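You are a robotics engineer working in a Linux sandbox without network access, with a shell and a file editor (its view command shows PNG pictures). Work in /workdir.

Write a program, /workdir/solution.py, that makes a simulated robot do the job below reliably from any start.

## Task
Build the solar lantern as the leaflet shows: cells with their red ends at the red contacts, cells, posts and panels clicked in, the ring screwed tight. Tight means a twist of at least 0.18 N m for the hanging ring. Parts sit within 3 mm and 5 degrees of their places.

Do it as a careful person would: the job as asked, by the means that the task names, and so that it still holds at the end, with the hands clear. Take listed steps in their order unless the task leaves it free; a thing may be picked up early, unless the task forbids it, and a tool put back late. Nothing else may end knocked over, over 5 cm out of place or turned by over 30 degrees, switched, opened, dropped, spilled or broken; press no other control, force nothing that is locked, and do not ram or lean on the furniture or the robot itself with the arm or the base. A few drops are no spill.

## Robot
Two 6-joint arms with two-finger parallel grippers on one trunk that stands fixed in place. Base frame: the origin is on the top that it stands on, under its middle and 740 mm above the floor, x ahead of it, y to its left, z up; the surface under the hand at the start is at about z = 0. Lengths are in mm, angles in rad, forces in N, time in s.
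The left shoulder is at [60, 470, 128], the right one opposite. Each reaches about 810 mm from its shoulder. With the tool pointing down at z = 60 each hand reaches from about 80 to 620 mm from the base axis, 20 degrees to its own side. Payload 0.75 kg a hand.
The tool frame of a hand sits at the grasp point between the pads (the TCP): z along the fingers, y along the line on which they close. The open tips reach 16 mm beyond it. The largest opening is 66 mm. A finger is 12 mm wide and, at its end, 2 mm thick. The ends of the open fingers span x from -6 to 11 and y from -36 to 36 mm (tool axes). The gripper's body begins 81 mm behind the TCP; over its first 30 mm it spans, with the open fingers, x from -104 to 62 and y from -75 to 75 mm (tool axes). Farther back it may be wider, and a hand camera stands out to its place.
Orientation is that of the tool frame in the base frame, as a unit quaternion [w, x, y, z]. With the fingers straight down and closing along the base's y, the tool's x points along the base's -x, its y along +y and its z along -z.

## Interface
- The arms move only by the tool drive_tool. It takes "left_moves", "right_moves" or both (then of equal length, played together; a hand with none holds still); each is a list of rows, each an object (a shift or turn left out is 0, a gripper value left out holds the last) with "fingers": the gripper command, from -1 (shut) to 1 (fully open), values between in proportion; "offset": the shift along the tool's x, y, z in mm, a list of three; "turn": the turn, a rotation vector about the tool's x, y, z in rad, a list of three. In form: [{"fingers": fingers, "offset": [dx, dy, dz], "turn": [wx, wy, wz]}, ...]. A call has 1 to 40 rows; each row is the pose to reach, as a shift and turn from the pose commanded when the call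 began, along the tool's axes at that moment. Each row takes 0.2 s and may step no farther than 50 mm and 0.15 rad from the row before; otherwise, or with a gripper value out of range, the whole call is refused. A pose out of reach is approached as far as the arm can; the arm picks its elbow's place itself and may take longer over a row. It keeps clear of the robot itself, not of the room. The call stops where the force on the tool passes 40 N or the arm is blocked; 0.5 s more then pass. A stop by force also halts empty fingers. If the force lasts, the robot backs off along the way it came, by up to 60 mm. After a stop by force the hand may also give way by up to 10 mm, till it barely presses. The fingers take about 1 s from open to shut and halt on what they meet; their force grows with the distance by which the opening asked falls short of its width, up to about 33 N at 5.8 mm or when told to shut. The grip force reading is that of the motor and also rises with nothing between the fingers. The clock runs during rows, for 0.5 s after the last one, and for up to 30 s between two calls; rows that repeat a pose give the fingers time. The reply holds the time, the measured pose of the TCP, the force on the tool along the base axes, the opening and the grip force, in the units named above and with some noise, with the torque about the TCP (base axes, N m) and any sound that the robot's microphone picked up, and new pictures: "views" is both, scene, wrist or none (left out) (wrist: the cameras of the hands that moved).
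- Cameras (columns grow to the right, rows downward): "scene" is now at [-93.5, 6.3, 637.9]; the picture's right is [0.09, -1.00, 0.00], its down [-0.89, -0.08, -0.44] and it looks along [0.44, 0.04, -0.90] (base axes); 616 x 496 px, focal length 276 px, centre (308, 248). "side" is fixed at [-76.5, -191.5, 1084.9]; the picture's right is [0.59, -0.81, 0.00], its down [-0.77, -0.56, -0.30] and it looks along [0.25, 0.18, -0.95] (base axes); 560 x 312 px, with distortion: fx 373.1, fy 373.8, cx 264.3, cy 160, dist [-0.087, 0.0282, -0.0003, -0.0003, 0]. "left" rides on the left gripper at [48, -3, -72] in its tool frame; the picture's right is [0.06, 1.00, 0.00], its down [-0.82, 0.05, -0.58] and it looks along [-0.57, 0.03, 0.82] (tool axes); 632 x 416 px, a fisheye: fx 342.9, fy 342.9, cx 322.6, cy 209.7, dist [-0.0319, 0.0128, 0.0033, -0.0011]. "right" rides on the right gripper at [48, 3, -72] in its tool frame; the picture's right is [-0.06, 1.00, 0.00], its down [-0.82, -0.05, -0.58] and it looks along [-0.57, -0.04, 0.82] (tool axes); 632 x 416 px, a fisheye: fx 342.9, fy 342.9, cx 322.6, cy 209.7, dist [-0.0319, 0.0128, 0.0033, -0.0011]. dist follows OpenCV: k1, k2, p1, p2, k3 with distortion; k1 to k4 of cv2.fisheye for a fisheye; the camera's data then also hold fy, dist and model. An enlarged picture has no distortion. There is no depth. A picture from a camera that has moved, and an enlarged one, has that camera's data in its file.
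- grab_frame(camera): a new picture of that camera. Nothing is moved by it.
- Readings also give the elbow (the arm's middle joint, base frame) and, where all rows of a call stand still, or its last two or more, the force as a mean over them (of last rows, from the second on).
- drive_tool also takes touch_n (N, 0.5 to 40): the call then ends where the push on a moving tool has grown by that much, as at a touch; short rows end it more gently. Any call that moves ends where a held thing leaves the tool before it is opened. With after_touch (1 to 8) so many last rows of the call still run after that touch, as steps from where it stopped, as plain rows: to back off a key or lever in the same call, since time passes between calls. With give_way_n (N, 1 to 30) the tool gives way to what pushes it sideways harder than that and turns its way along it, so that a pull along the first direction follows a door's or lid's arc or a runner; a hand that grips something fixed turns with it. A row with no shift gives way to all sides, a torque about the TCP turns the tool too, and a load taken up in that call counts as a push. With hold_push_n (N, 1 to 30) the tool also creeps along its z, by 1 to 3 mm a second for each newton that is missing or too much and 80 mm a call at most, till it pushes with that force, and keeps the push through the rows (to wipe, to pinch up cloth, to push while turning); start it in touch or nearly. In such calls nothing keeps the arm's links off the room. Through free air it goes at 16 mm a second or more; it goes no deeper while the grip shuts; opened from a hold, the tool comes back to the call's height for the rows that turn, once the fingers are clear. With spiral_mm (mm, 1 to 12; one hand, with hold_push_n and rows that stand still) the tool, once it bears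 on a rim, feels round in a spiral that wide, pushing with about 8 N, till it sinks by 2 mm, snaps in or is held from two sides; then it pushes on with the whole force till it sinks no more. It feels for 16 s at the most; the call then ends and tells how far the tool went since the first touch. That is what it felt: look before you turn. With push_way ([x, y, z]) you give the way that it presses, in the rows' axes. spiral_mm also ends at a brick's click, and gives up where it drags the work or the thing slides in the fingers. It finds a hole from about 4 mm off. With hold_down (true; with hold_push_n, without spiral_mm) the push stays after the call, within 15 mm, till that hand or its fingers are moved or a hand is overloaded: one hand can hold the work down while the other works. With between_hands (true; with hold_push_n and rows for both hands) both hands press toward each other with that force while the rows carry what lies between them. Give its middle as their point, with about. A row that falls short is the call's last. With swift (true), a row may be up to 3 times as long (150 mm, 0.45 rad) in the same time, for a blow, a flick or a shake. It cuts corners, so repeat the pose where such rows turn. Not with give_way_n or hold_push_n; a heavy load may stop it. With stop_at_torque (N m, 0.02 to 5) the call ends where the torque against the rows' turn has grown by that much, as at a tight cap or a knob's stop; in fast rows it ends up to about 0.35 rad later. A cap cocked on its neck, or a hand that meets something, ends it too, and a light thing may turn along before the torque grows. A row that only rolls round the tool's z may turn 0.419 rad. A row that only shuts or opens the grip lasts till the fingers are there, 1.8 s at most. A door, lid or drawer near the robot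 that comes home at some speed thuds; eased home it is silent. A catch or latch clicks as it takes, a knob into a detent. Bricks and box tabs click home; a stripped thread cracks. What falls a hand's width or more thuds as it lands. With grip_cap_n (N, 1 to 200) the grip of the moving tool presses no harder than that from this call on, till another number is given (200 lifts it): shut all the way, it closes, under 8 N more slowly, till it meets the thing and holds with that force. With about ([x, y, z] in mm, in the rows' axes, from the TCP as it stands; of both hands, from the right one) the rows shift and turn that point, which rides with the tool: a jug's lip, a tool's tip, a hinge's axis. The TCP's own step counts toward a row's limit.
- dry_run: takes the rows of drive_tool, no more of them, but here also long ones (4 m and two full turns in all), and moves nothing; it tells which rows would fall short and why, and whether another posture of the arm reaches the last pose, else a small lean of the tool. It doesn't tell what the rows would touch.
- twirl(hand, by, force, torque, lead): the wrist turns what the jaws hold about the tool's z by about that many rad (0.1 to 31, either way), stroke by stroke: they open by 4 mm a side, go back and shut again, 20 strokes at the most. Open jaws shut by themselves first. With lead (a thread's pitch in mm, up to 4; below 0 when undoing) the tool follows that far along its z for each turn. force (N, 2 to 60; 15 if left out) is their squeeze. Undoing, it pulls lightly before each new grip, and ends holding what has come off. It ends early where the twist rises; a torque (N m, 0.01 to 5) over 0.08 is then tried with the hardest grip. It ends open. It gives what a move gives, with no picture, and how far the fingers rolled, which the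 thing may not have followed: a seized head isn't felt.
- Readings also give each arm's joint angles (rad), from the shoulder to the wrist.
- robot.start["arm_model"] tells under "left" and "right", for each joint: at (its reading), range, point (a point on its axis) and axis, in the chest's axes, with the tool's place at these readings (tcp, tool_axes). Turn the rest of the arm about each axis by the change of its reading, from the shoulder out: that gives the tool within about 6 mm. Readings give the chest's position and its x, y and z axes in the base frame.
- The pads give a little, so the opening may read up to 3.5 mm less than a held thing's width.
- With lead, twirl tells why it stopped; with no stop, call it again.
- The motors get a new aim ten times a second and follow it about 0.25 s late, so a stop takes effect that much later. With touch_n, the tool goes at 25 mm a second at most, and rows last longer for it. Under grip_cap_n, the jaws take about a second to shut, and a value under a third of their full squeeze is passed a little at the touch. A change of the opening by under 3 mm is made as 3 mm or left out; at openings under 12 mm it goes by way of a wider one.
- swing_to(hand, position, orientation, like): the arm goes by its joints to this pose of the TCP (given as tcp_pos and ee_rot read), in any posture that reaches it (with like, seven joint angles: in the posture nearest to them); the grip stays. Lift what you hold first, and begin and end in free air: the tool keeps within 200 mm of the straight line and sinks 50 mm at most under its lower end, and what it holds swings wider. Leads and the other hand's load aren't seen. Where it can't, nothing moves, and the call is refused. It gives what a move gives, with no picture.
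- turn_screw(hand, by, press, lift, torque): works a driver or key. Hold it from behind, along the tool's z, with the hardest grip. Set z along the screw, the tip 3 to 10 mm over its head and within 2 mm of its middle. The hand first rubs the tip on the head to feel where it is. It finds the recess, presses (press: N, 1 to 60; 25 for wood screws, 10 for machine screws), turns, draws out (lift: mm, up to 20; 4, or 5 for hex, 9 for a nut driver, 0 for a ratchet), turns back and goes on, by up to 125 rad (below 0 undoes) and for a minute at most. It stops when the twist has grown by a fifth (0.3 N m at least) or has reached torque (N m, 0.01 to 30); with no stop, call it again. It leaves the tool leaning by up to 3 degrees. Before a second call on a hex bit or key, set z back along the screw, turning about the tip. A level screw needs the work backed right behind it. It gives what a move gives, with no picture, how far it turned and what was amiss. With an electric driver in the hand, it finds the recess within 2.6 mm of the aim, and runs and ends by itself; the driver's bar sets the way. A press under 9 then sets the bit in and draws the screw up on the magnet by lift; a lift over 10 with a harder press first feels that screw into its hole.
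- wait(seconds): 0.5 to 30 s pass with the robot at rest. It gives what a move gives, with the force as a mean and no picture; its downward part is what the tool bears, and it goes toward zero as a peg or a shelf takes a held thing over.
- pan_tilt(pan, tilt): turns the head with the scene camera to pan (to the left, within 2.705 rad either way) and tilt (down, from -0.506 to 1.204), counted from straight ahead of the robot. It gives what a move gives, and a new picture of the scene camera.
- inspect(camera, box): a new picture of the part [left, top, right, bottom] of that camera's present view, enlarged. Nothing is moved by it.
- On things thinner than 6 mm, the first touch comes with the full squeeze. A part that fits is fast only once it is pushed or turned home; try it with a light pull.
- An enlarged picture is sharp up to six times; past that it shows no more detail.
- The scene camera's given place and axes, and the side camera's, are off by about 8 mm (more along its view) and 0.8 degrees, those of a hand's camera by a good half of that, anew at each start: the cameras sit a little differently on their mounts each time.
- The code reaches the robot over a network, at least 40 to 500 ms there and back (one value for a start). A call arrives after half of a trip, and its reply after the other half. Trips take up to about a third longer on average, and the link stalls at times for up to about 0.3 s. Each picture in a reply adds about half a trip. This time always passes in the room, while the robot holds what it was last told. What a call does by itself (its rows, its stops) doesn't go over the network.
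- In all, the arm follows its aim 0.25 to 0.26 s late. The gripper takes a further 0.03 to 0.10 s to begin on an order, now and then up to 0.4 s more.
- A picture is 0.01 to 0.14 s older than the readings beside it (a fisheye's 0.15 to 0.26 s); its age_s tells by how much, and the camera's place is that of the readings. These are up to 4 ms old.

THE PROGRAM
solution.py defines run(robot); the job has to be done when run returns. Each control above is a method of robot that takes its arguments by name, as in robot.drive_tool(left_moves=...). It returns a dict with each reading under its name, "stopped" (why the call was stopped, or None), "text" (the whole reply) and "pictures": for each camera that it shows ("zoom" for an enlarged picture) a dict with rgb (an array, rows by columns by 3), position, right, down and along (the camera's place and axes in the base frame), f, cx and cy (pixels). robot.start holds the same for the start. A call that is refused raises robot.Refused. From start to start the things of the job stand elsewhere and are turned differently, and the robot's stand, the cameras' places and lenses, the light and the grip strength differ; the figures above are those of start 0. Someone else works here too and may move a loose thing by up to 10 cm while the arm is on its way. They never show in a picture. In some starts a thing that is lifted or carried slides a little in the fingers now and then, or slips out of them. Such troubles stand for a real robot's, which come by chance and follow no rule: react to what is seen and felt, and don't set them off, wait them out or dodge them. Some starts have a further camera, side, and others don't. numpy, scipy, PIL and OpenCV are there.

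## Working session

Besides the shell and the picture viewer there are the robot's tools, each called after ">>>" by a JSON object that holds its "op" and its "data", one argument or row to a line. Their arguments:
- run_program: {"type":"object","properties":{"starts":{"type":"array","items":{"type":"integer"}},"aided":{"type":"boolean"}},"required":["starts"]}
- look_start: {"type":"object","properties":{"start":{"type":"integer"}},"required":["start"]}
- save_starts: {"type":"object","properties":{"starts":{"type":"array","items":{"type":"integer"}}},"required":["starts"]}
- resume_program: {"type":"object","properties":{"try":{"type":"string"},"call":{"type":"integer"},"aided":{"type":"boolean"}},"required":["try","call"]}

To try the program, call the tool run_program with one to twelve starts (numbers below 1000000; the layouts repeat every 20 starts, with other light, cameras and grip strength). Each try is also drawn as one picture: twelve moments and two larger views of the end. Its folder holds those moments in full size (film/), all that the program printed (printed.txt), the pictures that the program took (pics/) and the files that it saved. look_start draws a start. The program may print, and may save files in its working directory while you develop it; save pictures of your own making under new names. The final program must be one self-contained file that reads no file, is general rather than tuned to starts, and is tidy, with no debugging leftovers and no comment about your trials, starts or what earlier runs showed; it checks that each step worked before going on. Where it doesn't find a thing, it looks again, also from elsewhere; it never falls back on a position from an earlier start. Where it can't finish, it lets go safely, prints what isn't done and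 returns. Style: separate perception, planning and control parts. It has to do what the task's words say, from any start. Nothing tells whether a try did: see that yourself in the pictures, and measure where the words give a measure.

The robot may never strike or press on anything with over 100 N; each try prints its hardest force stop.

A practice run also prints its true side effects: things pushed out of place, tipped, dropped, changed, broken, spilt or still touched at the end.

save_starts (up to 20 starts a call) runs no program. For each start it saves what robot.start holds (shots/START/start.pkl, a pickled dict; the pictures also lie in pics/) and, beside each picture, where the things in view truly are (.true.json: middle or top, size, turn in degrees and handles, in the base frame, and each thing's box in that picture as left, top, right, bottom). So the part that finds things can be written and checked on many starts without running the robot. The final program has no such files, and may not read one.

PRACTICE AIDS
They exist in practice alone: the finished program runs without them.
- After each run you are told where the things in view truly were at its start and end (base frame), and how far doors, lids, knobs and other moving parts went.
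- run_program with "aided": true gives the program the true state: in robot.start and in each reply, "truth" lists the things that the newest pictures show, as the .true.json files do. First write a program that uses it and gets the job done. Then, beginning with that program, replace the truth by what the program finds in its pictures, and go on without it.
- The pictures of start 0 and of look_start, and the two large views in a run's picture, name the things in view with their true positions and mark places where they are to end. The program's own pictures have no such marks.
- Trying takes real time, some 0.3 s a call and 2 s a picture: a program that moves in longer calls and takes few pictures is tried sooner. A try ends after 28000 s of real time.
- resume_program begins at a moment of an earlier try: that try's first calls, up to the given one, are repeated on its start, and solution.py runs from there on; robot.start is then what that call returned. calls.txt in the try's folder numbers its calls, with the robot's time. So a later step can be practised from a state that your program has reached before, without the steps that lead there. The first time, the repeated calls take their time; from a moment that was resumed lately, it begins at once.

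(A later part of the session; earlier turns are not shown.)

```bash
cd /workdir && cat src/h_job.py
```

```text
# ---------------------------------------------------------------- the job

PATIENCE = 10           # setbacks in a row before the job is given up
TIGHT = 0.28            # N m more than it takes to run the ring down
PITCH = 1.0             # mm a turn
FIRMEST = 33.0          # N, short of the force at which the arm stops itself
PROBES = [np.zeros(3)] * 2 + [rot_z(a) @ [r, 0, 0] for r in (0.8, 1.5) for a in (0, 180, 90, -90)]


@contextlib.contextmanager
def noting(hand, goal):
    """Keep in mind a pose that a hand fails to get to."""
    try:
        yield
    except Setback:
        hand.failures.append(goal)
        raise


class Builder:
    """Takes the leaflet's steps in turn, and picks up the thread after a setback."""

    def __init__(self, bench):
        self.bench = bench
        self.done = self.setbacks = self.probes = 0
        self.unheard = 0    # clicks that are still owed after all pressing
        self.twists = []

    def build(self):
        while self.done < len(STEPS) and self.setbacks < PATIENCE:
            try:
                if self.setbacks:
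                    self.recover()
                if not self.bench.ready:
                    self.bench.prepare(self.setbacks)
                self.install(*STEPS[self.done])
                self.done, self.setbacks, self.probes = self.done + 1, 0, 0
            except Setback as setback:
                print(f"Step {self.done + 1}: {setback}.")
                self.setbacks += 1

    def finish(self):
        """Set down whatever is still held, and clear the hands."""
        for hand in self.bench.hands:
            for action in (self.put_away, self.withdraw, self.bench.park):
                with contextlib.suppress(Setback):
                    action(hand)

    def recover(self):
        bench = self.bench
        for hand in bench.hands:
            part = hand.load
            if part and part.kind in PANES:
                if self.setbacks % 2:
                    self.square_up(hand)
            elif part and (part is bench.base or self.setbacks % 3 == 0):
                self.put_away(hand)
            if not hand.load:
                self.withdraw(hand)
                bench.park(hand)
            elif self.setbacks > 1 or part.kind in PANES:
                with contextlib.suppress(Setback):
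                    self.draw_out(hand)
                    bench.park(hand)
        if bench.ready:
            bench.find_lantern()
            if not any(hand.load for hand in bench.hands):
                bench.survey()
                bench.check_seat(*STEPS[self.done])

    def withdraw(self, hand):
        """Back an empty hand away from whatever it is close to."""
        arm = self.bench.arms[hand]
        if not hand.load and self.bench.room(hand).clearance(hand.pieces(hand.tool.pose)) < 12:
            arm.jaws(hand.width + 6)
            with contextlib.suppress(Setback):
                arm.slide(backed(hand.tool.pose, 30))

    def put_away(self, hand):
        """Set a held part down on the bare work top."""
        bench, part = self.bench, hand.load
        if part is bench.base:
            self.set_down(hand, flat(*part.pose.p[:2], BASE.rest, part.pose.yaw))
        elif part:
            self.carry(hand, self.resting_place(hand))

    def resting_place(self, hand):
        self.draw_out(hand)
        place = plan_rest(hand, self.bench.room(hand), self.bench.spots(hand.load))
        if not place:
            raise Setback(f"there is no room to set the {hand.load.kind.name} down")
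        return place

    def square_up(self, hand):
        """Stand a held pane on the work top and ease the grip, so that it settles upright between the fingers."""
        arm, pane = self.bench.arms[hand], hand.load
        hand.pinch.local = PINCH
        place = self.resting_place(hand)
        arm.travel(self.bench.room(hand), place.raised(30) @ hand.grip)
        arm.slide(place.raised(3) @ hand.grip, 5.0, free=False)
        arm.jaws(pane.kind.width + 5)
        arm.settle(place @ hand.grip, FINGERTIP)
        arm.jaws(0)
        pane.place(flat(*pane.pose.p[:2], 0, pane.pose.yaw))
        arm.slide(hand.tool.pose.raised(15))

    def install(self, kind, seat):
        bench = self.bench
        part = bench.seated(kind, seat)
        if not part:
            hand = next((hand for hand in bench.hands if hand.load), None) or self.fetch(kind, seat)
            part = hand.load
            self.fasten(hand, self.insert(hand, seat))
        elif kind is RING and not self.tight():
            self.fasten(self.regrip(part), part.local)
        self.secure(part)

    def stand_lantern(self):
        """Set the lantern where both hands reach it with ease."""
        bench, base = self.bench, self.bench.base
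        stand = plan_stand(base, bench.surroundings(base) + bench.trays)
        if gap(stand, base.pose)[0] < 12 or bench.lantern([ROOF]):
            return
        hand = bench.nearest_hand(base.pose.p)
        room = Room([body for body in bench.fixtures + bench.parts if body is not base])
        grasp = plan_grasp(hand, room, base, ways_to_take(hand, room, base, BASE.grips), stand, 0)
        if grasp:
            self.grasp(base, grasp)
            arm = bench.arms[hand]
            arm.slide(hand.tool.pose.raised(9), free=False)
            arm.slide(stand.raised(9) @ hand.grip, 6.0, free=False)
            self.set_down(hand, stand)
            views = [bench.look(hand, corners_of([base])), bench.scene.view(corners_of([base]))]
            bench.fit_lantern([(view, bench.lantern()) for view in views], 6.0, {})

    def fetch(self, kind, seat):
        """Take up a part, in a grip that serves to fit it. Returns the hand."""
        bench = self.bench
        self.stand_lantern()
        if not bench.loose(kind):
            bench.search(kind)
        part = min(bench.loose(kind), key=lambda part: abs(part.pose.p[1]))
        if bench.lost.pop(kind, None) is not None and kind not in PANES:
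            bench.examine(part)
        for _ in range(3):
            situation = bench.hands, Room(bench.surroundings(part)), part, bench.base.pose @ seat
            grasp = plan_fitting(*situation)
            if grasp:
                self.take(part, grasp)
                return grasp.hand
            detour = plan_detour(*situation, bench.spots(part)) or plan_turn(*situation, bench.spots(part))
            if not detour:
                break
            self.take(part, detour)
            self.carry(detour.hand, detour.put)
        bench.forget_failures()
        bench.lose(part)
        raise Setback(f"there is no way to take the {kind.name} to its seat")

    def regrip(self, part):
        """Take hold of a part where it sits. Returns the hand."""
        bench = self.bench
        grasp = plan_fitting(bench.hands, Room(bench.surroundings(part)), part, part.pose)
        if not grasp:
            raise Setback(f"there is no way to take hold of the {part.kind.name}")
        self.grasp(part, grasp)
        return grasp.hand

    def grasp(self, part, grasp):
        bench, hand, kind = self.bench, grasp.hand, part.kind
        arm = bench.arms[hand]
        bench.make_way(hand)
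        part.local = part.local @ grasp.take
        for _ in range(3):
            with noting(hand, part.pose @ grasp.grip):
                arm.travel(bench.room(hand), backed(part.pose @ grasp.grip, 45))
            arm.jaws(widest(hand, Room(bench.lantern()), kind.width + 12))
            if bench.locate(hand, part) < 10:
                break
        goal = part.pose @ grasp.grip
        if ease(hand, Room(bench.surroundings(part)), taking(kind, goal), 2.0) < 0:
            raise Setback(f"the {kind.name} can't be taken as planned")
        arm.jaws(kind.width + 12)
        with noting(hand, goal):
            arm.slide(backed(goal, 20))
            arm.settle(goal, FINGERTIP)
        grip = grasp.grip.nudged(goal.twist_to(hand.tool.pose) * [1, 0, 1, 0, 1, 0])
        if not max(kind.width - 5, 0.5) < arm.jaws(0) < kind.width + 2:
            bench.snags.append(Body(snag_shape(), hand.tool.pose))
            raise Setback(f"the grip missed the {kind.name}")
        hand.hold(part, grip)
        bench.forget_failures()

    def take(self, part, grasp):
        self.grasp(part, grasp)
        for pose in way_out(grasp.hand, part):
            self.bench.arms[grasp.hand].slide(pose)
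        self.draw_out(grasp.hand)
        if part.kind not in PANES:
            self.bench.check_grip(grasp.hand)

    def draw_out(self, hand):
        """Lift a held part straight up till it is clear of everything, as far as the arm reaches."""
        lifts = [hand.tool.pose.raised(rise) for rise in range(headroom(self.bench.room(hand), hand.load), 0, -5)]
        highest = next(filter(hand.reaches, lifts), None)
        if highest:
            self.bench.arms[hand].slide(highest, free=False)

    def carry(self, hand, place):
        self.bench.arms[hand].travel(self.bench.room(hand), place.raised(10) @ hand.grip)
        self.set_down(hand, place)

    def set_down(self, hand, place):
        arm = self.bench.arms[hand]
        arm.slide(place.raised(3) @ hand.grip, free=False)
        arm.slide(place.raised(-3) @ hand.grip, free=False)
        arm.relax()
        self.let_go(hand, None, Pose([*hand.load.pose.p[:2], place.p[2]], place.R))

    def let_go(self, hand, parent, local):
        arm, part = self.bench.arms[hand], hand.load
        arm.jaws(part.kind.width + (12 if parent is None else SLACK if part.kind.width > 10 else 8))
        hand.load, part.parent, part.local = None, parent, local
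        arm.slide(backed(hand.tool.pose, next((way for way in (40, 30) if hand.reaches(backed(hand.tool.pose, way))), 20)))
        arm.jaws(part.kind.width + 25)

    def insert(self, hand, seat):
        """Bring the held part down into its seat. Returns the seat, turned as the part lies in it."""
        bench, kind = self.bench, hand.load.kind
        self.draw_out(hand)
        place = plan_approach(hand, bench.room(hand), bench.base.pose @ seat)
        if not place:
            raise Setback(f"the {kind.name} can't be fitted as it is held")
        seat = bench.base.pose.inv() @ place
        bench.arms[hand].travel(bench.room(hand), self.over(hand, seat, kind.entry + kind.hover))
        if not any(self.enter(hand, seat) for _ in range(3)):
            raise Setback(f"the {kind.name} doesn't enter")
        if not any(self.lower(hand, seat) for _ in range(3)):
            raise Setback(f"the {kind.name} doesn't go home")
        return seat

    def over(self, hand, seat, height):
        """The tool's pose that holds its part so high over a seat."""
        return (self.bench.base.pose @ seat).raised(height) @ hand.grip

    def height(self, hand, seat):
        """How high the held part is over a seat."""
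        return hand.load.pose.p[2] - (self.bench.base.pose @ seat).p[2]

    def size_up(self, hand, seat):
        """From over its seat, see how the part lies in the fingers and where the lantern stands."""
        bench, kind = self.bench, hand.load.kind
        if kind in PANES:
            # Beside the lantern, the pane's lower end shows against the bare work top.
            arm, room, outward = bench.arms[hand], bench.room(hand), bench.base.pose.R @ seat.p * [1, 1, 0]
            beside = [hand.tool.pose.shifted(way) for way in (32 * unit(outward), -2 * outward - 40 * unit(outward))]
            route = next(filter(None, (plan_route(hand, room, pose) for pose in beside)), None)
            if route:
                arm.go(route)
            bench.check_pane(hand)
            arm.travel(room, self.over(hand, seat, kind.entry + kind.hover))
        else:
            bench.check_grip(hand)
        bench.sight(hand, 3.0, grip_too=kind not in PANES)

    def enter(self, hand, seat):
        """Aim the held part just over where it meets the lantern, and dip it. Returns whether it went in."""
        bench, kind = self.bench, hand.load.kind
        arm, probe = bench.arms[hand], PROBES[self.probes % len(PROBES)]

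        def aim():
            return self.over(hand, seat, kind.entry).shifted(probe), hand.grip.inv().p

        def entered():
            return kind is PANEL or kind.entry - self.height(hand, seat) > (3.9 if kind in ON_THE_ROD else 2.8)

        self.size_up(hand, seat)
        for _ in range(3):
            arm.hover(*aim(), 11)
            arm.dip(*aim(), 7)
            if bench.sight(hand, 1.0) < 2.5:
                break
        arm.dip(*aim(), 3.5)
        self.probes += 1
        for depth in (4.5, 7):
            arm.dip(*aim(), -depth)
            if entered():
                return True
        if kind in ON_THE_ROD:
            arm.stir(hand.grip.inv().p, 2.2)
            if entered():
                return True
        arm.slide(hand.tool.pose.raised(kind.entry + kind.hover - self.height(hand, seat)), free=False)
        return False

    def lower(self, hand, seat):
        """Take a part that has entered down to its seat. Returns whether it got there."""
        arm, kind = self.bench.arms[hand], hand.load.kind
        # A pane is let go just short of its seat, since pushing it there would lever the posts.
        last = 4 if kind in PANES else -3
        stages = [kind.entry - depth for depth in (12, 35, 70) if 20 < kind.entry - depth < self.height(hand, seat)]
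        for height in stages + [10] * (kind.entry > 15):
            arm.slide(self.over(hand, seat, height), free=False)
            if self.height(hand, seat) > height + 6:
                raise Setback(f"the {kind.name} sticks")
        if kind in (DECK, ROOF):
            self.bench.check_grip(hand)
            self.bench.sight(hand, 1.5)
        arm.slide(self.over(hand, seat, last), free=False)
        self.bench.sight(hand, 1.5)
        arm.relax()
        return self.height(hand, seat) < kind.proud

    def fasten(self, hand, seat):
        """Click or screw the held part in, as it needs, and let go of it."""
        bench, part = self.bench, hand.load
        try:
            if part.kind is RING:
                self.screw(hand)
            elif part.kind in (CELL, POST) and bench.link.clicks <= self.clicks_due():
                self.press_home(hand, hand.grip.inv().p, part.kind.click)
        finally:
            if hand.load:
                pose = bench.base.pose.inv() @ part.pose
                self.let_go(hand, bench.base, flat(0, 0, pose.p[2], pose.yaw) if part.kind is RING else seat)

    def clicks_due(self):
        return sum(part.kind.click > 0 for part in self.bench.lantern()) - self.unheard

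    def press_home(self, hand, point, hardest):
        """Press ever harder till a click is heard."""
        arm, link = self.bench.arms[hand], self.bench.link
        start, snaps, drift = hand.tool.pose(point), link.snaps, np.zeros(2)
        for force in np.arange(6, hardest + 1, 4):
            felt = arm.press(force, point, -1.5 * drift)
            drift = (hand.tool.pose(point) - start)[:2]
            if link.snaps > snaps or felt > FIRMEST or np.linalg.norm(drift) > 4:
                break
        arm.relax()

    def secure(self, latest):
        """If a click is owed, press on the fits till it is heard; the part that was put in last comes first."""
        bench, link = self.bench, self.bench.link
        fits = [part for part in bench.lantern() if part is latest and part.kind.click or part.kind is POST]
        for part in sorted(fits, key=lambda part: np.linalg.norm(part.centre - latest.centre)) * 2:
            if link.clicks < self.clicks_due():
                self.push(part)
        if link.clicks < self.clicks_due() and latest.kind.click and self.setbacks < 4:
            latest.attach(None)
            raise Setback(f"the {latest.kind.name} doesn't click")
        self.unheard += self.clicks_due() - link.clicks

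    def push(self, part):
        """Press on a part, or on what covers it, with the shut fingertips."""
        bench = self.bench
        above = part.centre * [1, 1, 0] + [0, 0, 300]
        point = above - [0, 0, min(cast(bench.lantern(), above + [dx, 0, 0], np.array([[0, 0, -1.0]]))[0][0] for dx in (0, 2))]
        for hand in sorted(bench.hands, key=lambda hand: np.linalg.norm(hand.tool.pose.p - point)):
            arm = bench.arms[hand]
            bench.make_way(hand)
            arm.jaws(0)
            pose = plan_push(hand, bench.room(hand), point)
            if pose:
                arm.travel(bench.room(hand), pose.raised(20))
                arm.settle(pose.raised(5), FINGERTIP)
                arm.slide(pose.raised(-2), free=False)
                if bench.link.clicks < self.clicks_due():
                    self.press_home(hand, FINGERTIP, part.kind.click)
                arm.slide(hand.tool.pose.raised(25))
                return

    def rise(self):
        """By how much the ring's twist has grown over what it takes to run it down."""
        return self.twists[-1] - np.median(self.twists) if self.twists else 0.0

    def tight(self):
        return self.rise() > TIGHT

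    def screw(self, hand):
        """Run the ring down, half a turn to a stroke, and tighten it while pressing the lantern to the work top."""
        arm, start = self.bench.arms[hand], hand.load.pose.p[2]
        turned = bearing = pressed = 0.0
        while not self.tight():
            if turned > 9 * 2 * np.pi or bearing > 2.4:
                raise Setback("the ring doesn't get tight")
            if arm.roll_left() < 0.1:
                self.wind_back(hand, start - PITCH * turned / (2 * np.pi))
                pressed = 0.0
            force, step = (12 + 4 * min(self.setbacks, 3), 0.3) if self.rise() > 0.08 else (4, 0.8)
            if force > pressed:
                arm.press(force, hand.grip.inv().p)
                pressed = force
            step = min(step, arm.roll_left())
            self.twists.append(arm.roll(step, pause=5))
            turned, bearing = turned + step, (bearing + step) * (self.rise() > 0.12)
        arm.relax()
        self.bench.find_lantern()

    def wind_back(self, hand, height):
        """Open, turn back by half a turn, and take the ring again, upright over the lantern's axis."""
        bench, arm, ring = self.bench, self.bench.arms[hand], hand.load
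        arm.relax()
        arm.jaws(50)
        arm.roll(-np.pi)
        bench.follow_lantern()
        place = flat(*bench.base.pose.p[:2], height, ring.pose.yaw)
        hand.hold(ring, RING.grips[0])
        arm.settle(place @ hand.grip, FINGERTIP)
        arm.jaws(0)


def run(robot):
    builder = Builder(Bench(robot))
    builder.build()
    builder.finish()
    undone = [kind.name for kind, _ in STEPS[builder.done:]]
    if undone:
        print("Not done: " + ", ".join(undone) + ".")
    if builder.unheard > 0:
        print(f"{builder.unheard} of the click fits did not take.")
    if not undone and builder.unheard <= 0:
        print("The lantern is built.")
```

```bash
cd /workdir && cat src/g_bench.py src/b_kit.py
```

```text
# ---------------------------------------------------------------- the bench: what stands where

HEAD_POSES = [(0, 1.15), (0.15, 1.05), (-0.15, 1.2)]
# Camera's side (from the direction of reach), tilt and distance of the looks that calibrate an arm.
CALIBRATION_LOOKS = [(180, 0, 300), (140, 25, 280), (90, 15, 250), (50, -20, 260), (-20, -45, 240), (-70, -15, 250),
                     (-110, 20, 250), (-170, 30, 250)]
SCENE_PLAY = spread(0.7, 1, 0.02, 0.03)     # how far the scene camera may disagree with a hand's
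SURE = 0.45     # the share of an outline that a picture has to bear out


def in_grip(kind, slide=1.5, yaw=1.5):
    """How far a part may lie between the fingers from where it is believed to lie."""
    return np.r_[slide, 0.4, slide, np.radians([1.0, 1.8 * slide * kind.swing, yaw])]


class Bench:
    """The robot's knowledge of the work top, and the looks that keep it true."""

    def __init__(self, robot):
        self.link = Link(robot)
        self.hands = self.link.hands
        self.arms = {hand: Arm(self.link, hand) for hand in self.hands}
        self.eyes = {hand: Camera(self.link, hand.side, hand.camera) for hand in self.hands}
        self.fixtures = [Body(foot_shape(), Pose(hand.foot)) for hand in self.hands] + [Body(mast_shape())]
        self.scene = self.calibration = self.base = None
        self.parts, self.trays, self.ready = [], [], False
        self.snags = []     # where the fingers have met something unseen
        self.lost = {}      # for a kind of part, where one was last believed to be

    def everything(self):
        return self.fixtures + self.parts + [body for hand in self.hands for body in hand.bodies]

    def lantern(self, kinds=None):
        return [part for part in self.parts if self.base in part.chain() and (kinds is None or part.kind in kinds)]

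    def loose(self, kind=None):
        return [part for part in self.parts if part.parent is None and part is not self.base and kind in (None, part.kind)]

    def seated(self, kind, seat):
        """The part that sits in a seat, or None."""
        return next((part for part in self.lantern([kind]) if np.linalg.norm((part.local.p - seat.p)[:2]) < 1), None)

    def missing(self):
        """The kinds of the parts that are yet to be found."""
        missing = [kind for kind, _ in STEPS]
        for part in self.parts:
            if part.kind in missing:
                missing.remove(part.kind)
        return missing

    def surroundings(self, part):
        """All that stands on the work top, but for one part and what it bears."""
        return [body for body in self.fixtures + self.parts + self.snags if part not in body.chain()]

    def forget_failures(self):
        self.snags = []
        for hand in self.hands:
            hand.failures = []

    def spots(self, part):
        return bare_spots(part, self.surroundings(part) + self.trays)

    def room(self, hand):
        return Room([body for body in self.everything() if hand.tool not in body.chain()])

    def park(self, hand):
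        place = hand.foot * [0, 0.9, 0] + [340, 0, 240]
        if np.linalg.norm(hand.tool.pose.p - place) > 40:
            self.arms[hand].travel(self.room(hand), Pose(place, hand_down(hand.azimuth(place) + 180)))

    def make_way(self, hand):
        for other in self.hands:
            if other is not hand:
                self.park(other)

    def look(self, hand, points=None, margin=12):
        """A picture by a hand's camera, once the arm has come to rest."""
        self.link.call("wait", seconds=0.5)
        return self.eyes[hand].view(points, margin)

    def tiles(self):
        """Enlarged pictures by the scene camera that cover the work top."""
        return [self.scene.view(np.vstack([oblong((-40, 340), (y - 170, y + 170), z) for z in (0, 100)]), 0)
                for y in (-250, 0, 250)]

    def prepare(self, attempt):
        """Calibrate the cameras and the arms on the larger parts, and find the rest."""
        self.make_way(None)
        pan, tilt = HEAD_POSES[attempt % len(HEAD_POSES)]
        picture = self.link.call("pan_tilt", pan=pan, tilt=tilt)["pictures"]["scene"]
        self.scene = Camera(self.link, "scene", Body(local=camera_pose(picture)))
        self.calibration = Calibration(self.hands, self.scene.body)
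        self.parts, self.fixtures = [], self.fixtures[:3]
        self.scene.balance([200, 0, 0], self.everything())
        self.parts = find_parts(self.tiles(), [BASE, DECK, ROOF], self.everything(), doubt=12)
        self.base = next((part for part in self.parts if part.kind is BASE), None)
        if not self.base:
            raise Setback("the base is not in sight")
        for part in self.parts:
            self.calibration.add(None, self.scene.view(corners_of([part])), part, self.everything())
        self.calibration.solve()
        leaflet = find_parts([self.scene.view()], [LEAFLET], self.everything(), doubt=4)
        if not leaflet and attempt < len(HEAD_POSES):
            raise Setback("the leaflet is not in sight")
        self.fixtures += leaflet
        for hand in self.hands:
            self.calibrate(hand, attempt)
        tiles = self.tiles()
        for part in self.parts:
            if not self.still_there(tiles, part):
                raise Setback(f"the {part.kind.name} moved while the arms were calibrated")
        self.parts += find_parts(tiles, self.missing(), self.everything())
        sides = [[part for part in self.loose() if part.pose.p[1] * side > 0] for side in SIDES]
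        self.trays = [tray_under(parts) for parts in sides if parts]
        self.ready = True

    def calibrate(self, hand, attempt):
        Fit({hand.camera: spread(4, 4, 0.3, 0.3)}, hand.bodies).acquire(self.look(hand), hand.fingers, 40, play=3)
        self.calibration.add_fingers(hand)
        sure = max(SURE, 0.64 - 0.04 * attempt)
        for look in np.roll(CALIBRATION_LOOKS, -attempt, axis=0):
            self.take_bearing(hand, self.base, sure, *look)
        for part in self.loose():
            if abs(part.pose.p[1] - hand.foot[1]) < 350:
                self.take_bearing(hand, part, sure, -150, -10, 220)
        self.park(hand)
        misses = [miss for s, miss in zip(self.calibration.sightings, self.calibration.solve()) if s.hand is hand]
        if len(misses) < 5 or np.median(misses) > 3:
            raise Setback(f"the {hand.side} arm's sightings don't agree")

    def take_bearing(self, hand, landmark, sure, yaw, tilt, distance):
        """Add a hand's look at a landmark to the calibration, if the hand can get there."""
        point = landmark.pose([0, 0, 45])
        route = plan_route(hand, self.room(hand), gaze(hand, point, hand.azimuth(point) + yaw, tilt, distance))
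        if not route or not self.arms[hand].attempt(route):
            return
        known = sum(s.hand is hand for s in self.calibration.sightings)
        if known == 0:
            self.eyes[hand].balance(point, self.everything())
        placed = landmark.local
        if known < 3:
            Fit({hand.tool: spread(25, 25, 4, 4)}, self.everything()).acquire(self.look(hand), [landmark], 110, tries=5)
            landmark.place(hand.pose_at(hand.q) @ hand.tool.pose.inv() @ landmark.pose)
            hand.update(hand.q, hand.width)
        view = self.look(hand, corners_of([landmark]), 20)
        fit = Fit({landmark: spread(4, 4, 0.7, 1)}, self.everything()).refine([(view, [landmark])], 4.0)
        seen = fit.support()[0] > sure
        if seen:
            self.calibration.add(hand, view, landmark, self.everything())
        landmark.local = placed
        if seen and self.calibration.solve().max() > 6:
            self.calibration.sightings.pop()
            self.calibration.solve()

    def track(self, views, bodies, frame, near, far, reach, variants=()):
        """Fit a frame near where it is believed to be, or up to reach mm off if that suits the pictures clearly better.

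        Returns how well the first picture bears it out."""
        searches = [(near, ())] + [(far, (view, bodies, reach * view.scale(bodies[0]), variants, 2)) for view in views]
        searches.append((near, (views[0], bodies, 6 * views[0].scale(bodies[0]), (), 2, 1.2)))
        best, share, found = -1.0, 0.0, frame.local
        for deviations, search in searches:
            fit = Fit({frame: deviations, self.scene.body: SCENE_PLAY}, self.everything())
            if search:
                fit.acquire(*search)
            fit.refine([(view, bodies) for view in views], 1.0 if search else 1.7 * near[:3].max())
            merit, support = sum(fit.merit(view) for view in views), fit.support(view=views[0])[0]
            if merit > best + 0.06 and not (search and fit.strain() > (8 if support > 0.9 > 2 * share else 3.5)):
                best, share, found = merit, support, frame.local
            fit.restore(fit.priors)
            if share > 0.93:
                break
        frame.local = found
        return share

    def watch(self, hand, part, margin):
        """Pictures of a part by a hand's camera and by the scene camera."""
        return [self.look(hand, corners_of([part]), margin), self.scene.view(corners_of([part]), 15)]

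    def locate(self, hand, part):
        """Fit a part that the hand is about to take. Returns how far off it was."""
        believed = part.local
        near, far = standing(part, 2.4, 0.4, 4), standing(part, 12, *((0.8, 12) if part.kind in PANES else (6, 12, 3)))
        if self.track(self.watch(hand, part, 35), [part], part, near, far, 20) < 0.55:
            part.local = believed
            if part in self.loose():
                self.lose(part)
            raise Setback(f"the {part.kind.name} is not where it was seen")
        return gap(believed, part.local)[0]

    def check_grip(self, hand):
        """Fit the part in a hand."""
        believed, kind = hand.pinch.local, hand.load.kind
        swings = [(hand.pinch, np.radians([0, 0, 0, 0, angle * kind.swing, 0])) for angle in (-14, -7, 7, 14)]
        if self.track(self.watch(hand, hand.load, 30), [hand.load], hand.pinch, in_grip(kind), in_grip(kind, 5, 3), 10, swings) < 0.35:
            hand.pinch.local = believed
            raise Setback(f"the {kind.name} is not seen in the fingers")

    def check_pane(self, hand):
        """Fit the pane in a hand: first across its plane, then within it."""
        believed, pane = hand.pinch.local, hand.load
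        view = self.look(hand, corners_of([pane]), 45)

        def across(play):
            return Fit({hand.pinch: in_grip(pane.kind) * [0.01, 1, 0.01, 1, 0.01, 1]}, self.everything()).refine([(view, [pane])], play)

        across(2.5)
        match_ends(view, pane, hand.pinch)
        if across(1.0).support()[0] < SURE and self.in_scene(pane) < 0.6:
            hand.pinch.local = believed
            raise Setback(f"the {pane.kind.name} is not seen in the fingers")

    def in_scene(self, part):
        """How well the scene camera bears out a part's place."""
        fit = Fit({self.scene.body: SCENE_PLAY}, self.everything()).refine([(self.scene.view(corners_of([part]), 15), [part])], 2.0)
        fit.restore(fit.priors)
        return fit.support()[0]

    def sight(self, hand, play, grip_too=False):
        """Fit the lantern under the part that a hand holds, by that hand's camera and the scene camera.

        Returns by how much that changes the place of the part over the lantern."""
        marks, before = self.lantern(hand.load.kind.marks), self.base.pose.inv() @ hand.load.pose
        bodies = marks + [hand.load]
        points = corners_of(bodies)
        near = points[np.linalg.norm(points - hand.load.pose.p, axis=1) < 70]
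        sights = [(self.look(hand, near, 25), bodies if grip_too else marks), (self.scene.view(points), bodies)]
        self.fit_lantern(sights, play, {hand.pinch: in_grip(hand.load.kind) / 2} if grip_too else {})
        return gap(before, self.base.pose.inv() @ hand.load.pose)[0]

    def fit_lantern(self, sights, play, free):
        """Fit the lantern, along with other free frames."""
        self.base.local, mount = flat(*self.base.pose.p[:2], BASE.rest, self.base.pose.yaw), self.scene.body.local
        frames = {self.base: spread(play, 0.5, 0.15, play / 2), self.scene.body: SCENE_PLAY, **free}
        fit = Fit(frames, self.everything())
        for reach in (play, play + 3):
            if fit.refine(sights, reach).support(self.lantern())[0] >= SURE:
                self.scene.body.local = mount
                return
            fit.restore(fit.priors)
        raise Setback("the lantern is not where it was seen")

    def follow_lantern(self):
        """Fit the lantern by the scene camera, if it has crept by no more than a few millimetres."""
        bodies = self.lantern()
        with contextlib.suppress(Setback):
            self.fit_lantern([(self.scene.view(corners_of(bodies), 20), bodies)], 4.0, {})

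    def find_lantern(self):
        """Fit the lantern by the scene camera, though it may have been shifted or turned."""
        bodies, believed = self.lantern(), self.base.local
        view = self.scene.view(corners_of(bodies), 50)
        turned = yaw_variants(self.base, range(-40, 41, 10))
        if self.track([view], bodies, self.base, spread(2.4, 0.5, 0.15, 2), spread(70, 0.5, 0.15, 25), 115, turned) < SURE:
            self.base.local = believed
            raise Setback("the lantern is not in sight")

    def still_there(self, tiles, part):
        placed = part.local
        there = confirm(facing(tiles, part), part, self.everything()) > 0.35 and gap(placed, part.local)[0] < 5
        part.local = placed
        return there

    def lose(self, part):
        self.parts.remove(part)
        self.lost[part.kind] = part.centre * [1, 1, 0]

    def survey(self):
        """Find the loose parts that have gone astray."""
        views = self.tiles()
        for part in [part for part in self.loose() if not self.still_there(views, part)]:
            self.lose(part)
        views += [self.scene.view(self.lost[kind] + circle(110, 0)) for kind in set(self.missing()) & set(self.lost)]
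        self.parts += find_parts(views, self.missing(), self.everything(), astray=True)

    def check_seat(self, kind, seat):
        """A part that is missing may have dropped into its seat, or nearly so."""
        if kind not in self.missing() or self.seated(kind, seat):
            return
        place = self.base.pose @ seat
        view = self.scene.view(place(kind.shape.vertices), 20)
        trials = [Part(kind, place @ flat(0, 0, 0, yaw)) for yaw in range(0, max(kind.period, 1), 10)]
        match, part = max(((confirm(view, part, self.everything(), 2), part) for part in trials), key=lambda entry: entry[0])
        if match > 0.55 and np.linalg.norm(part.pose.p - place.p) < 8:
            self.parts.append(part)
            turn = (place.inv() @ part.pose).yaw
            if kind is RING or abs(wrap(turn, max(kind.period, 1))) < 3:
                part.parent, part.local = self.base, seat @ flat(0, 0, 0, turn * (kind is RING))

    def peer_at(self, hand, point):
        """Bring a hand's camera over a point. Returns whether it got there."""
        self.make_way(hand)
        self.arms[hand].jaws(WIDEST)
        poses = (gaze(hand, point, hand.azimuth(point) + yaw, tilt, 250) for yaw, tilt in ((180, 0), (180, 25), (90, 0), (-90, 0)))
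        route = next(filter(None, (plan_route(hand, self.room(hand), pose) for pose in poses)), None)
        return bool(route) and self.arms[hand].attempt(route)

    def nearest_hand(self, point):
        return min(self.hands, key=lambda hand: np.linalg.norm(hand.foot - point))

    def examine(self, part):
        """Take a close look at how a stray part lies."""
        hand = self.nearest_hand(part.centre)
        if not self.peer_at(hand, part.centre):
            return
        self.locate(hand, part)
        if part.toppled:
            view, middle = self.look(hand, corners_of([part]), 25), Pose(part.centre)
            others = [body for body in self.everything() if body is not part]
            ways = [Part(part.kind, middle @ flat(0, 0, 0, yaw) @ middle.inv() @ part.pose) for yaw in (0, 180)]
            part.local = max(ways, key=lambda way: confirm(view, way, others, 2, 2)).local

    def search(self, kind):
        """Look over the work top with the hands' cameras till a loose part of this kind is found."""
        points = [np.array([x, y, 0]) for x in (80, 230) for y in (-330, -190, -60, 60, 190, 330)]
        last = self.lost.get(kind, points[0])
        for point in sorted(points + [last], key=lambda point: np.linalg.norm(point - last)):
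            hand = self.nearest_hand(point)
            if self.peer_at(hand, point):
                self.parts += find_parts([self.look(hand)], [kind], self.everything(), astray=True)
            if self.loose(kind):
                return
        raise Setback(f"no {kind.name} is to be found")


# ---------------------------------------------------------------- the kit's parts and the gripper

# Red, green, blue of a face turned up, and how freely its look may vary.
PAINTS = {
    "table": (112, 120, 126, 1.6), "room": (140, 140, 135, 2.5), "slate": (85, 97, 108, 1.0),
    "green": (54, 138, 79, 1.45), "white": (208, 213, 212, 1.0), "hole": (75, 78, 78, 1.4),
    "yellow": (226, 215, 45, 1.5), "ochre": (130, 120, 15, 1.4), "gold": (205, 170, 40, 1.2),
    "red": (205, 50, 48, 1.2), "teal": (63, 165, 168, 1.35), "black": (42, 42, 41, 1.0),
    "frost": (250, 255, 255, 1.2), "grey": (150, 158, 156, 1.2), "paper": (225, 222, 210, 1.2),
    "mirror": (175, 175, 172, 1.3), "steel": (150, 155, 152, 2.0), "thread": (205, 203, 203, 1.6),
    "rust": (170, 75, 50, 1.8), "solar": (62, 55, 72, 1.6), "groove": (22, 22, 22, 1.0),
    "casing": (62, 60, 58, 1.0),
}
SIDES = (-1, 1)
ROD_TOP = 160.0
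TRAY_TOP = 8.0
FINGERTIP = np.array([2.0, 0.0, 16.0])
PINCH = Pose([2.0, 0.0, 10.0])
WIDEST = 66.0
MAST = Pose([22, 0, 0], rot_y(-13))


def taper(lower, upper, paint, **options):
    return Solid(oblong(*lower), oblong(*upper), paint, **options)


def spot(radius, z, paint):
    return drum(radius, (z, z + 0.05), paint, corners=20, rims=(False, True))


def base_shape():
    solids = [block(both(56), both(46), (0, 5), "green"),
              drum(3, (3, 145), "steel", corners=16, rims=(False, False)),
              drum(3, (145, ROD_TOP - 1.2), "thread", corners=16, rims=(False, False)),
              drum(3, (ROD_TOP - 1.2, ROD_TOP), "thread", 2, corners=16, rims=(False, True)),
              block(both(11), (-48, -46), (9, 19), "black", seen=False)]
    for s in SIDES:
        end, side = (s * 56, s * 52.9), (s * 46, s * 42.9)
        solids += [block(end, both(46), (0, 25.7), "green"), block(both(56), side, (0, 25.7), "green"),
                   taper((end, both(46), 25.7), ((s * 56, s * 53.9), both(46), 27.1), "green"),
                   taper((both(56), side, 25.7), (both(56), (s * 46, s * 43.9), 27.1), "green")]
        for y in (-21, 21):
            xs, ys = (s * 33.2, s * 34.8), (y - 7, y + 7)
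            solids += [block(xs, ys, (5, 18), "rust" if s > 0 else "green"),
                       taper((xs, ys, 18), ((s * 33.75, xs[1]), ys, 19.2), "red" if s > 0 else "frost")]
            solids += [block((s * 23, s * 25), (y + t * 9.5, y + t * 12.5), (5, 17), "green") for t in SIDES]
    return Shape(solids)


def cell_shape():
    lying = Pose(R=rot_y(90))
    return Shape([drum(9, (-32.5, 24.3), "teal", at=lying), drum(9, (24.3, 31.3), "red", at=lying)])


def deck_shape():
    sockets = [block(both(4.4), both(4.4), (16, 16.05), "hole", at=flat(s * 46, t * 36), rims=(False, True))
               for s in SIDES for t in SIDES]
    return Shape([block(both(56), both(46), (4, 16), "white"), drum(13, (16, 28), "white"), spot(3.7, 28, "hole"),
                  block(both(52), both(42), (0, 4), "white", seen=False)] + sockets)


def column_shape():
    strips = [block((10, 12.6), both(2.2), (7.5, 49), "gold", at=flat(0, 0, 0, a)) for a in range(0, 360, 45)]
    return Shape([drum(12, (0, 56), "grey"), spot(3.9, 56, "hole")] + strips)


def cone_shape():
    return Shape([drum(23, (0, 13.9), "slate", rims=(False, False)),
                  drum(23, (13.9, 14), "mirror", rims=(False, True)), spot(3.7, 14, "black")])


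def post_shape():
    solids = [block(both(3), both(3), (8, 93), "groove"), block(both(4), both(4), (0, 8), "black")]
    for s in SIDES:
        for t in SIDES:
            rib = (s * 1.9, s * 6), (t * 1.9, t * 6)
            solids += [block(*rib, (8, 90), "black"),
                       taper((*rib, 90), ((s * 3.55, s * 6), (t * 3.55, t * 6), 93), "black")]
    return Shape(solids)


def pane_shape(width):
    full, blunt = (both(width / 2), both(1.5)), (both(width / 2 - 0.75), both(0.75))
    return Shape([block(*full, (3, 80), "frost"), taper((*full, 80), (*blunt, 83), "frost", smooth=True, rims=(False, "soft")),
                  taper((*blunt, 0), (*full, 3), "frost", smooth=True, rims=("soft", False))], rack=24)


def roof_shape():
    return Shape([block(both(60), both(50), (5.5, 10.6), "yellow"), drum(13, (10.6, 23), "yellow"), spot(3.7, 23, "ochre")])


def seal_shape():
    return Shape([drum(11, (0, 8), "red"), spot(3.7, 8, "hole")])


def ring_shape():
    section = circle(4, 0, 12) + [14.9, 0, 0]
    turns = [section @ rot_y(a).T + [0, 0, 31.3] for a in np.linspace(0, 360, 19)]
    hoop = [Solid(a, b, "black", smooth=True, rims=(False, False)) for a, b in zip(turns, turns[1:])]
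    return Shape(hoop + [drum(11, (0, 14), "black")])


def panel_shape():
    return Shape([block(both(45), both(13), (0, 5), "solar")])


def leaflet_shape():
    return Shape([block((0, 2), both(214), (0, 296), "paper", at=Pose(R=rot_y(35)))])


def foot_shape():
    return Shape([drum(110, (0, 11), "casing", corners=8, at=flat(0, 0, 0, 22.5)),
                  drum(68, (11, 80), "casing", corners=16), drum(58, (80, 160), "casing", corners=12),
                  block((-190, -70), both(55), (0, 70), "casing")])


def mast_shape():
    return Shape([drum(48, (0, 12), "grey", at=Pose(MAST.p), corners=12), block(both(20), both(20), (0, 450), "casing", at=MAST)])


def finger_shape(side):
    def section(back, xs):
        return oblong(xs, (side * 0.07 * back, side * (1.3 + 0.38 * back)), FINGERTIP[2] - back)

    tip, middle, knuckle = section(0, (-3.1, 7.0)), section(34, (-13, 14.8)), section(60, (-27, 31))
    return Shape([Solid(tip, middle, "black", rims=(True, False)), Solid(middle, knuckle, "black", seen=False),
                  block((-27, 31), (side * 4, side * 26), (-44, -77), "black", seen=False)])


def palm_shape():
    boxes = [(both(22), both(75), (-77, -110)), (both(30), both(30), (-110, -215)),
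             ((-50, -107), both(22), (-103, -152))]
    bracket = taper(((-20, -22), both(12), -81), ((-20, -90), both(12), -106), "black", seen=False)
    return Shape([block(*box, "black", seen=False) for box in boxes] + [bracket])


def lens_shape():
    return Shape([block(both(9), both(9), (-17, 0), "black", seen=False)])


def snag_shape():
    return Shape([block(both(4), both(22), (FINGERTIP[2] - 3, FINGERTIP[2]), "black", seen=False)])


def hand_down(yaw, tilt=0.0):
    """Fingers down, the camera on the side named by yaw, the wrist leaning that way by tilt."""
    return rot_z(yaw) @ rot_y(tilt) @ rot_x(180)


def grip(x, z, yaw=0.0, tilt=0.0):
    """The tool's pose in a part's frame: fingertips at height z, and x along yaw from its middle."""
    R = hand_down(yaw, tilt)
    return Pose(rot_z(yaw) @ [x, 0, z] - R @ FINGERTIP, R)


def turns(step):
    return [rot_z(a) for a in np.arange(0, 360, step)]


def leaning(x, z, tilts, yaws=(0,)):
    """Grips x off a part's middle, on either side, with the wrist leaning outward and the lowest fingertip corner at z."""
    return [grip(s * x, z + 5 * np.sin(np.radians(tilt)), yaw, s * tilt)
            for yaw in yaws for tilt in tilts for s in (SIDES if x or tilt else (1,))]


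def lying(height, middle, turns):
    """Poses of a toppled part, whose axis has its middle at some height over the work top."""
    return [Pose([0, 0, height], R) @ Pose([0, 0, -middle]) for R in turns]


@dataclass(eq=False)
class Kind:
    name: str
    shape: Shape
    key: str            # the paint by which it is spotted
    period: float       # it looks the same after a turn by so many degrees; 0 if it is round
    rest: float         # height of its frame as it waits on a tray
    width: float = 0.0  # across the grip
    grips: list = field(default_factory=list)
    alike: tuple = ()   # turns in its own frame that make no difference to the build
    entry: float = 0.0  # height over its seat at which it first meets the lantern
    marks: tuple = ()   # the kinds of part by which its seat is sighted
    click: float = 0.0  # the hardest push, in N, that its click fit may take; 0 if it has none
    hover: float = 10.0  # height over its entry from which it is sighted
    proud: float = 2.5  # height over its seat at which it may stop when lowered
    spare: list = field(default_factory=list)   # grips for where the usual ones won't do
    falls: list = field(default_factory=list)   # its poses when it has toppled
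    sideways: list = field(default_factory=list)    # grips from above for when it has toppled
    match: float = 0.42     # how well a picture has to match it for it to count as found
    swing: float = 1.0      # how prone it is to swing between the fingers
    wobble: float = 0.0     # by how many degrees it may lean about its length as it waits
    stand: float = 0.0  # height of its frame on the bare work top; None if it would topple there

    @property
    def upright(self):
        return [] if self.stand is None else [flat(0, 0, self.stand)]


LEAFLET = Kind("leaflet", leaflet_shape(), "paper", 180, 12)
BASE = Kind("base", base_shape(), "green", 360, 1, 6, leaning(0, 144, (0, 20), range(0, 180, 45)), turns(360), stand=1)
CELL = Kind("cell", cell_shape(), "teal", 360, 20, 18, leaning(10, -4.5, [23], (0, 180)),
            [rot_x(a) for a in (0, -4, 4)], 14, [BASE], click=34, proud=7, stand=9,
            spare=leaning(0, -4, (0, 20), (0, 180)) + leaning(16, -4, [0], (0, 180)))
DECK = Kind("deck", deck_shape(), "white", 180, 8, 26, [grip(-2, 19.5, yaw, 29) for yaw in range(0, 360, 30)],
            turns(180), ROD_TOP - 27, [BASE])
COLUMN = Kind("LED column", column_shape(), "gold", 45, 8, 25, leaning(0, 36, (0, 12)), turns(45), ROD_TOP - 51, [BASE, DECK],
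              hover=15, spare=leaning(-4, 26, (40, 50), (0, 15, 30)), falls=lying(12, 28, [rot_y(90)]),
              sideways=leaning(-5, 23, (90, 70), (0, 15, 30)))
CONE = Kind("mirror cone", cone_shape(), "mirror", 0, 8, 46, leaning(0, 3, (0, 12)), turns(30), ROD_TOP - 107, [BASE, DECK, COLUMN])
POST = Kind("post", post_shape(), "black", 90, 9, 12, leaning(0, 73, (0, 12)), turns(90), 8, [DECK], click=22, hover=22,
            proud=4, spare=leaning(-1, 52, (40, 50)), falls=lying(6, 46, [rot_y(90), rot_y(-90)]),
            sideways=[grip for z in (42, 20, 70) for grip in leaning(-2, z, (90, 65, 115))])
PANE = dict(alike=turns(180), entry=85, marks=[DECK, POST], hover=15, proud=14, match=0.74, wobble=2, stand=None)
WIDE_PANE = Kind("wide pane", pane_shape(85), "frost", 180, 8, 3,
                 [grip(x, 69, 0, tilt) for x, tilt in ((0, 8), (0, 15), (12, 0), (24, -8))], **PANE)
NARROW_PANE = Kind("narrow pane", pane_shape(65), "frost", 180, 8, 3,
                   [grip(x, 60, 0, tilt) for x, tilt in ((0, 0), (0, 15), (14, -8))], **PANE)
PANES = (WIDE_PANE, NARROW_PANE)
ROOF = Kind("roof", roof_shape(), "yellow", 180, 8, 26, leaning(0, 14, (0, 12), range(0, 180, 30)), turns(180),
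            ROD_TOP - 118.2, [BASE, DECK, POST])
SEAL = Kind("seal", seal_shape(), "red", 0, 8, 22, leaning(0, 2, (0, 15)), turns(30), ROD_TOP - 141.2, [BASE, ROOF], swing=0.05)
RING = Kind("ring", ring_shape(), "black", 180, 8, 8, [grip(2, 24)], turns(180), ROD_TOP - 153.2, [BASE, ROOF, SEAL],
            proud=3.8, spare=leaning(0, 34, (15, 22)) + [flat(s * 14.9, 0) @ side for s in SIDES for side in leaning(-2, 26, [45], [90])],
            falls=lying(11.2, 14, [rot_x(102), rot_x(-102)]),
            sideways=[Pose([0, 0, 31.3], rot_y(a)) @ flat(14.9, 0) @ side
                      for a in (0, -60, -120, 180) for side in leaning(-2, -5, (68, 90, 112), [90])])
PANEL = Kind("solar panel", panel_shape(), "solar", 180, 16, 26, leaning(30, 1, (0, 10, 20)) + leaning(38, 1, (0, 10)),
             turns(180), 2, [ROOF], click=34, proud=7)
ON_THE_ROD = (DECK, COLUMN, CONE, ROOF, SEAL)

# The leaflet's steps: each part and its seat in the base's frame.
STEPS = ([(CELL, flat(0, y, 14.6)) for y in (21, -21)]
         + [(DECK, flat(0, 0, 23)), (COLUMN, flat(0, 0, 51)), (CONE, flat(0, 0, 107))]
         + [(POST, flat(s * 46, t * 36, 30.6)) for s in (1, -1) for t in (1, -1)]
         + [(WIDE_PANE, flat(0, t * 36, 39)) for t in (1, -1)]
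         + [(NARROW_PANE, flat(s * 46, 0, 39, 90)) for s in (1, -1)]
         + [(ROOF, flat(0, 0, 118.2)), (SEAL, flat(0, 0, 141.2)), (RING, flat(0, 0, 154))]
         + [(PANEL, flat(0, y, 128.8)) for y in (31, -31)])
```

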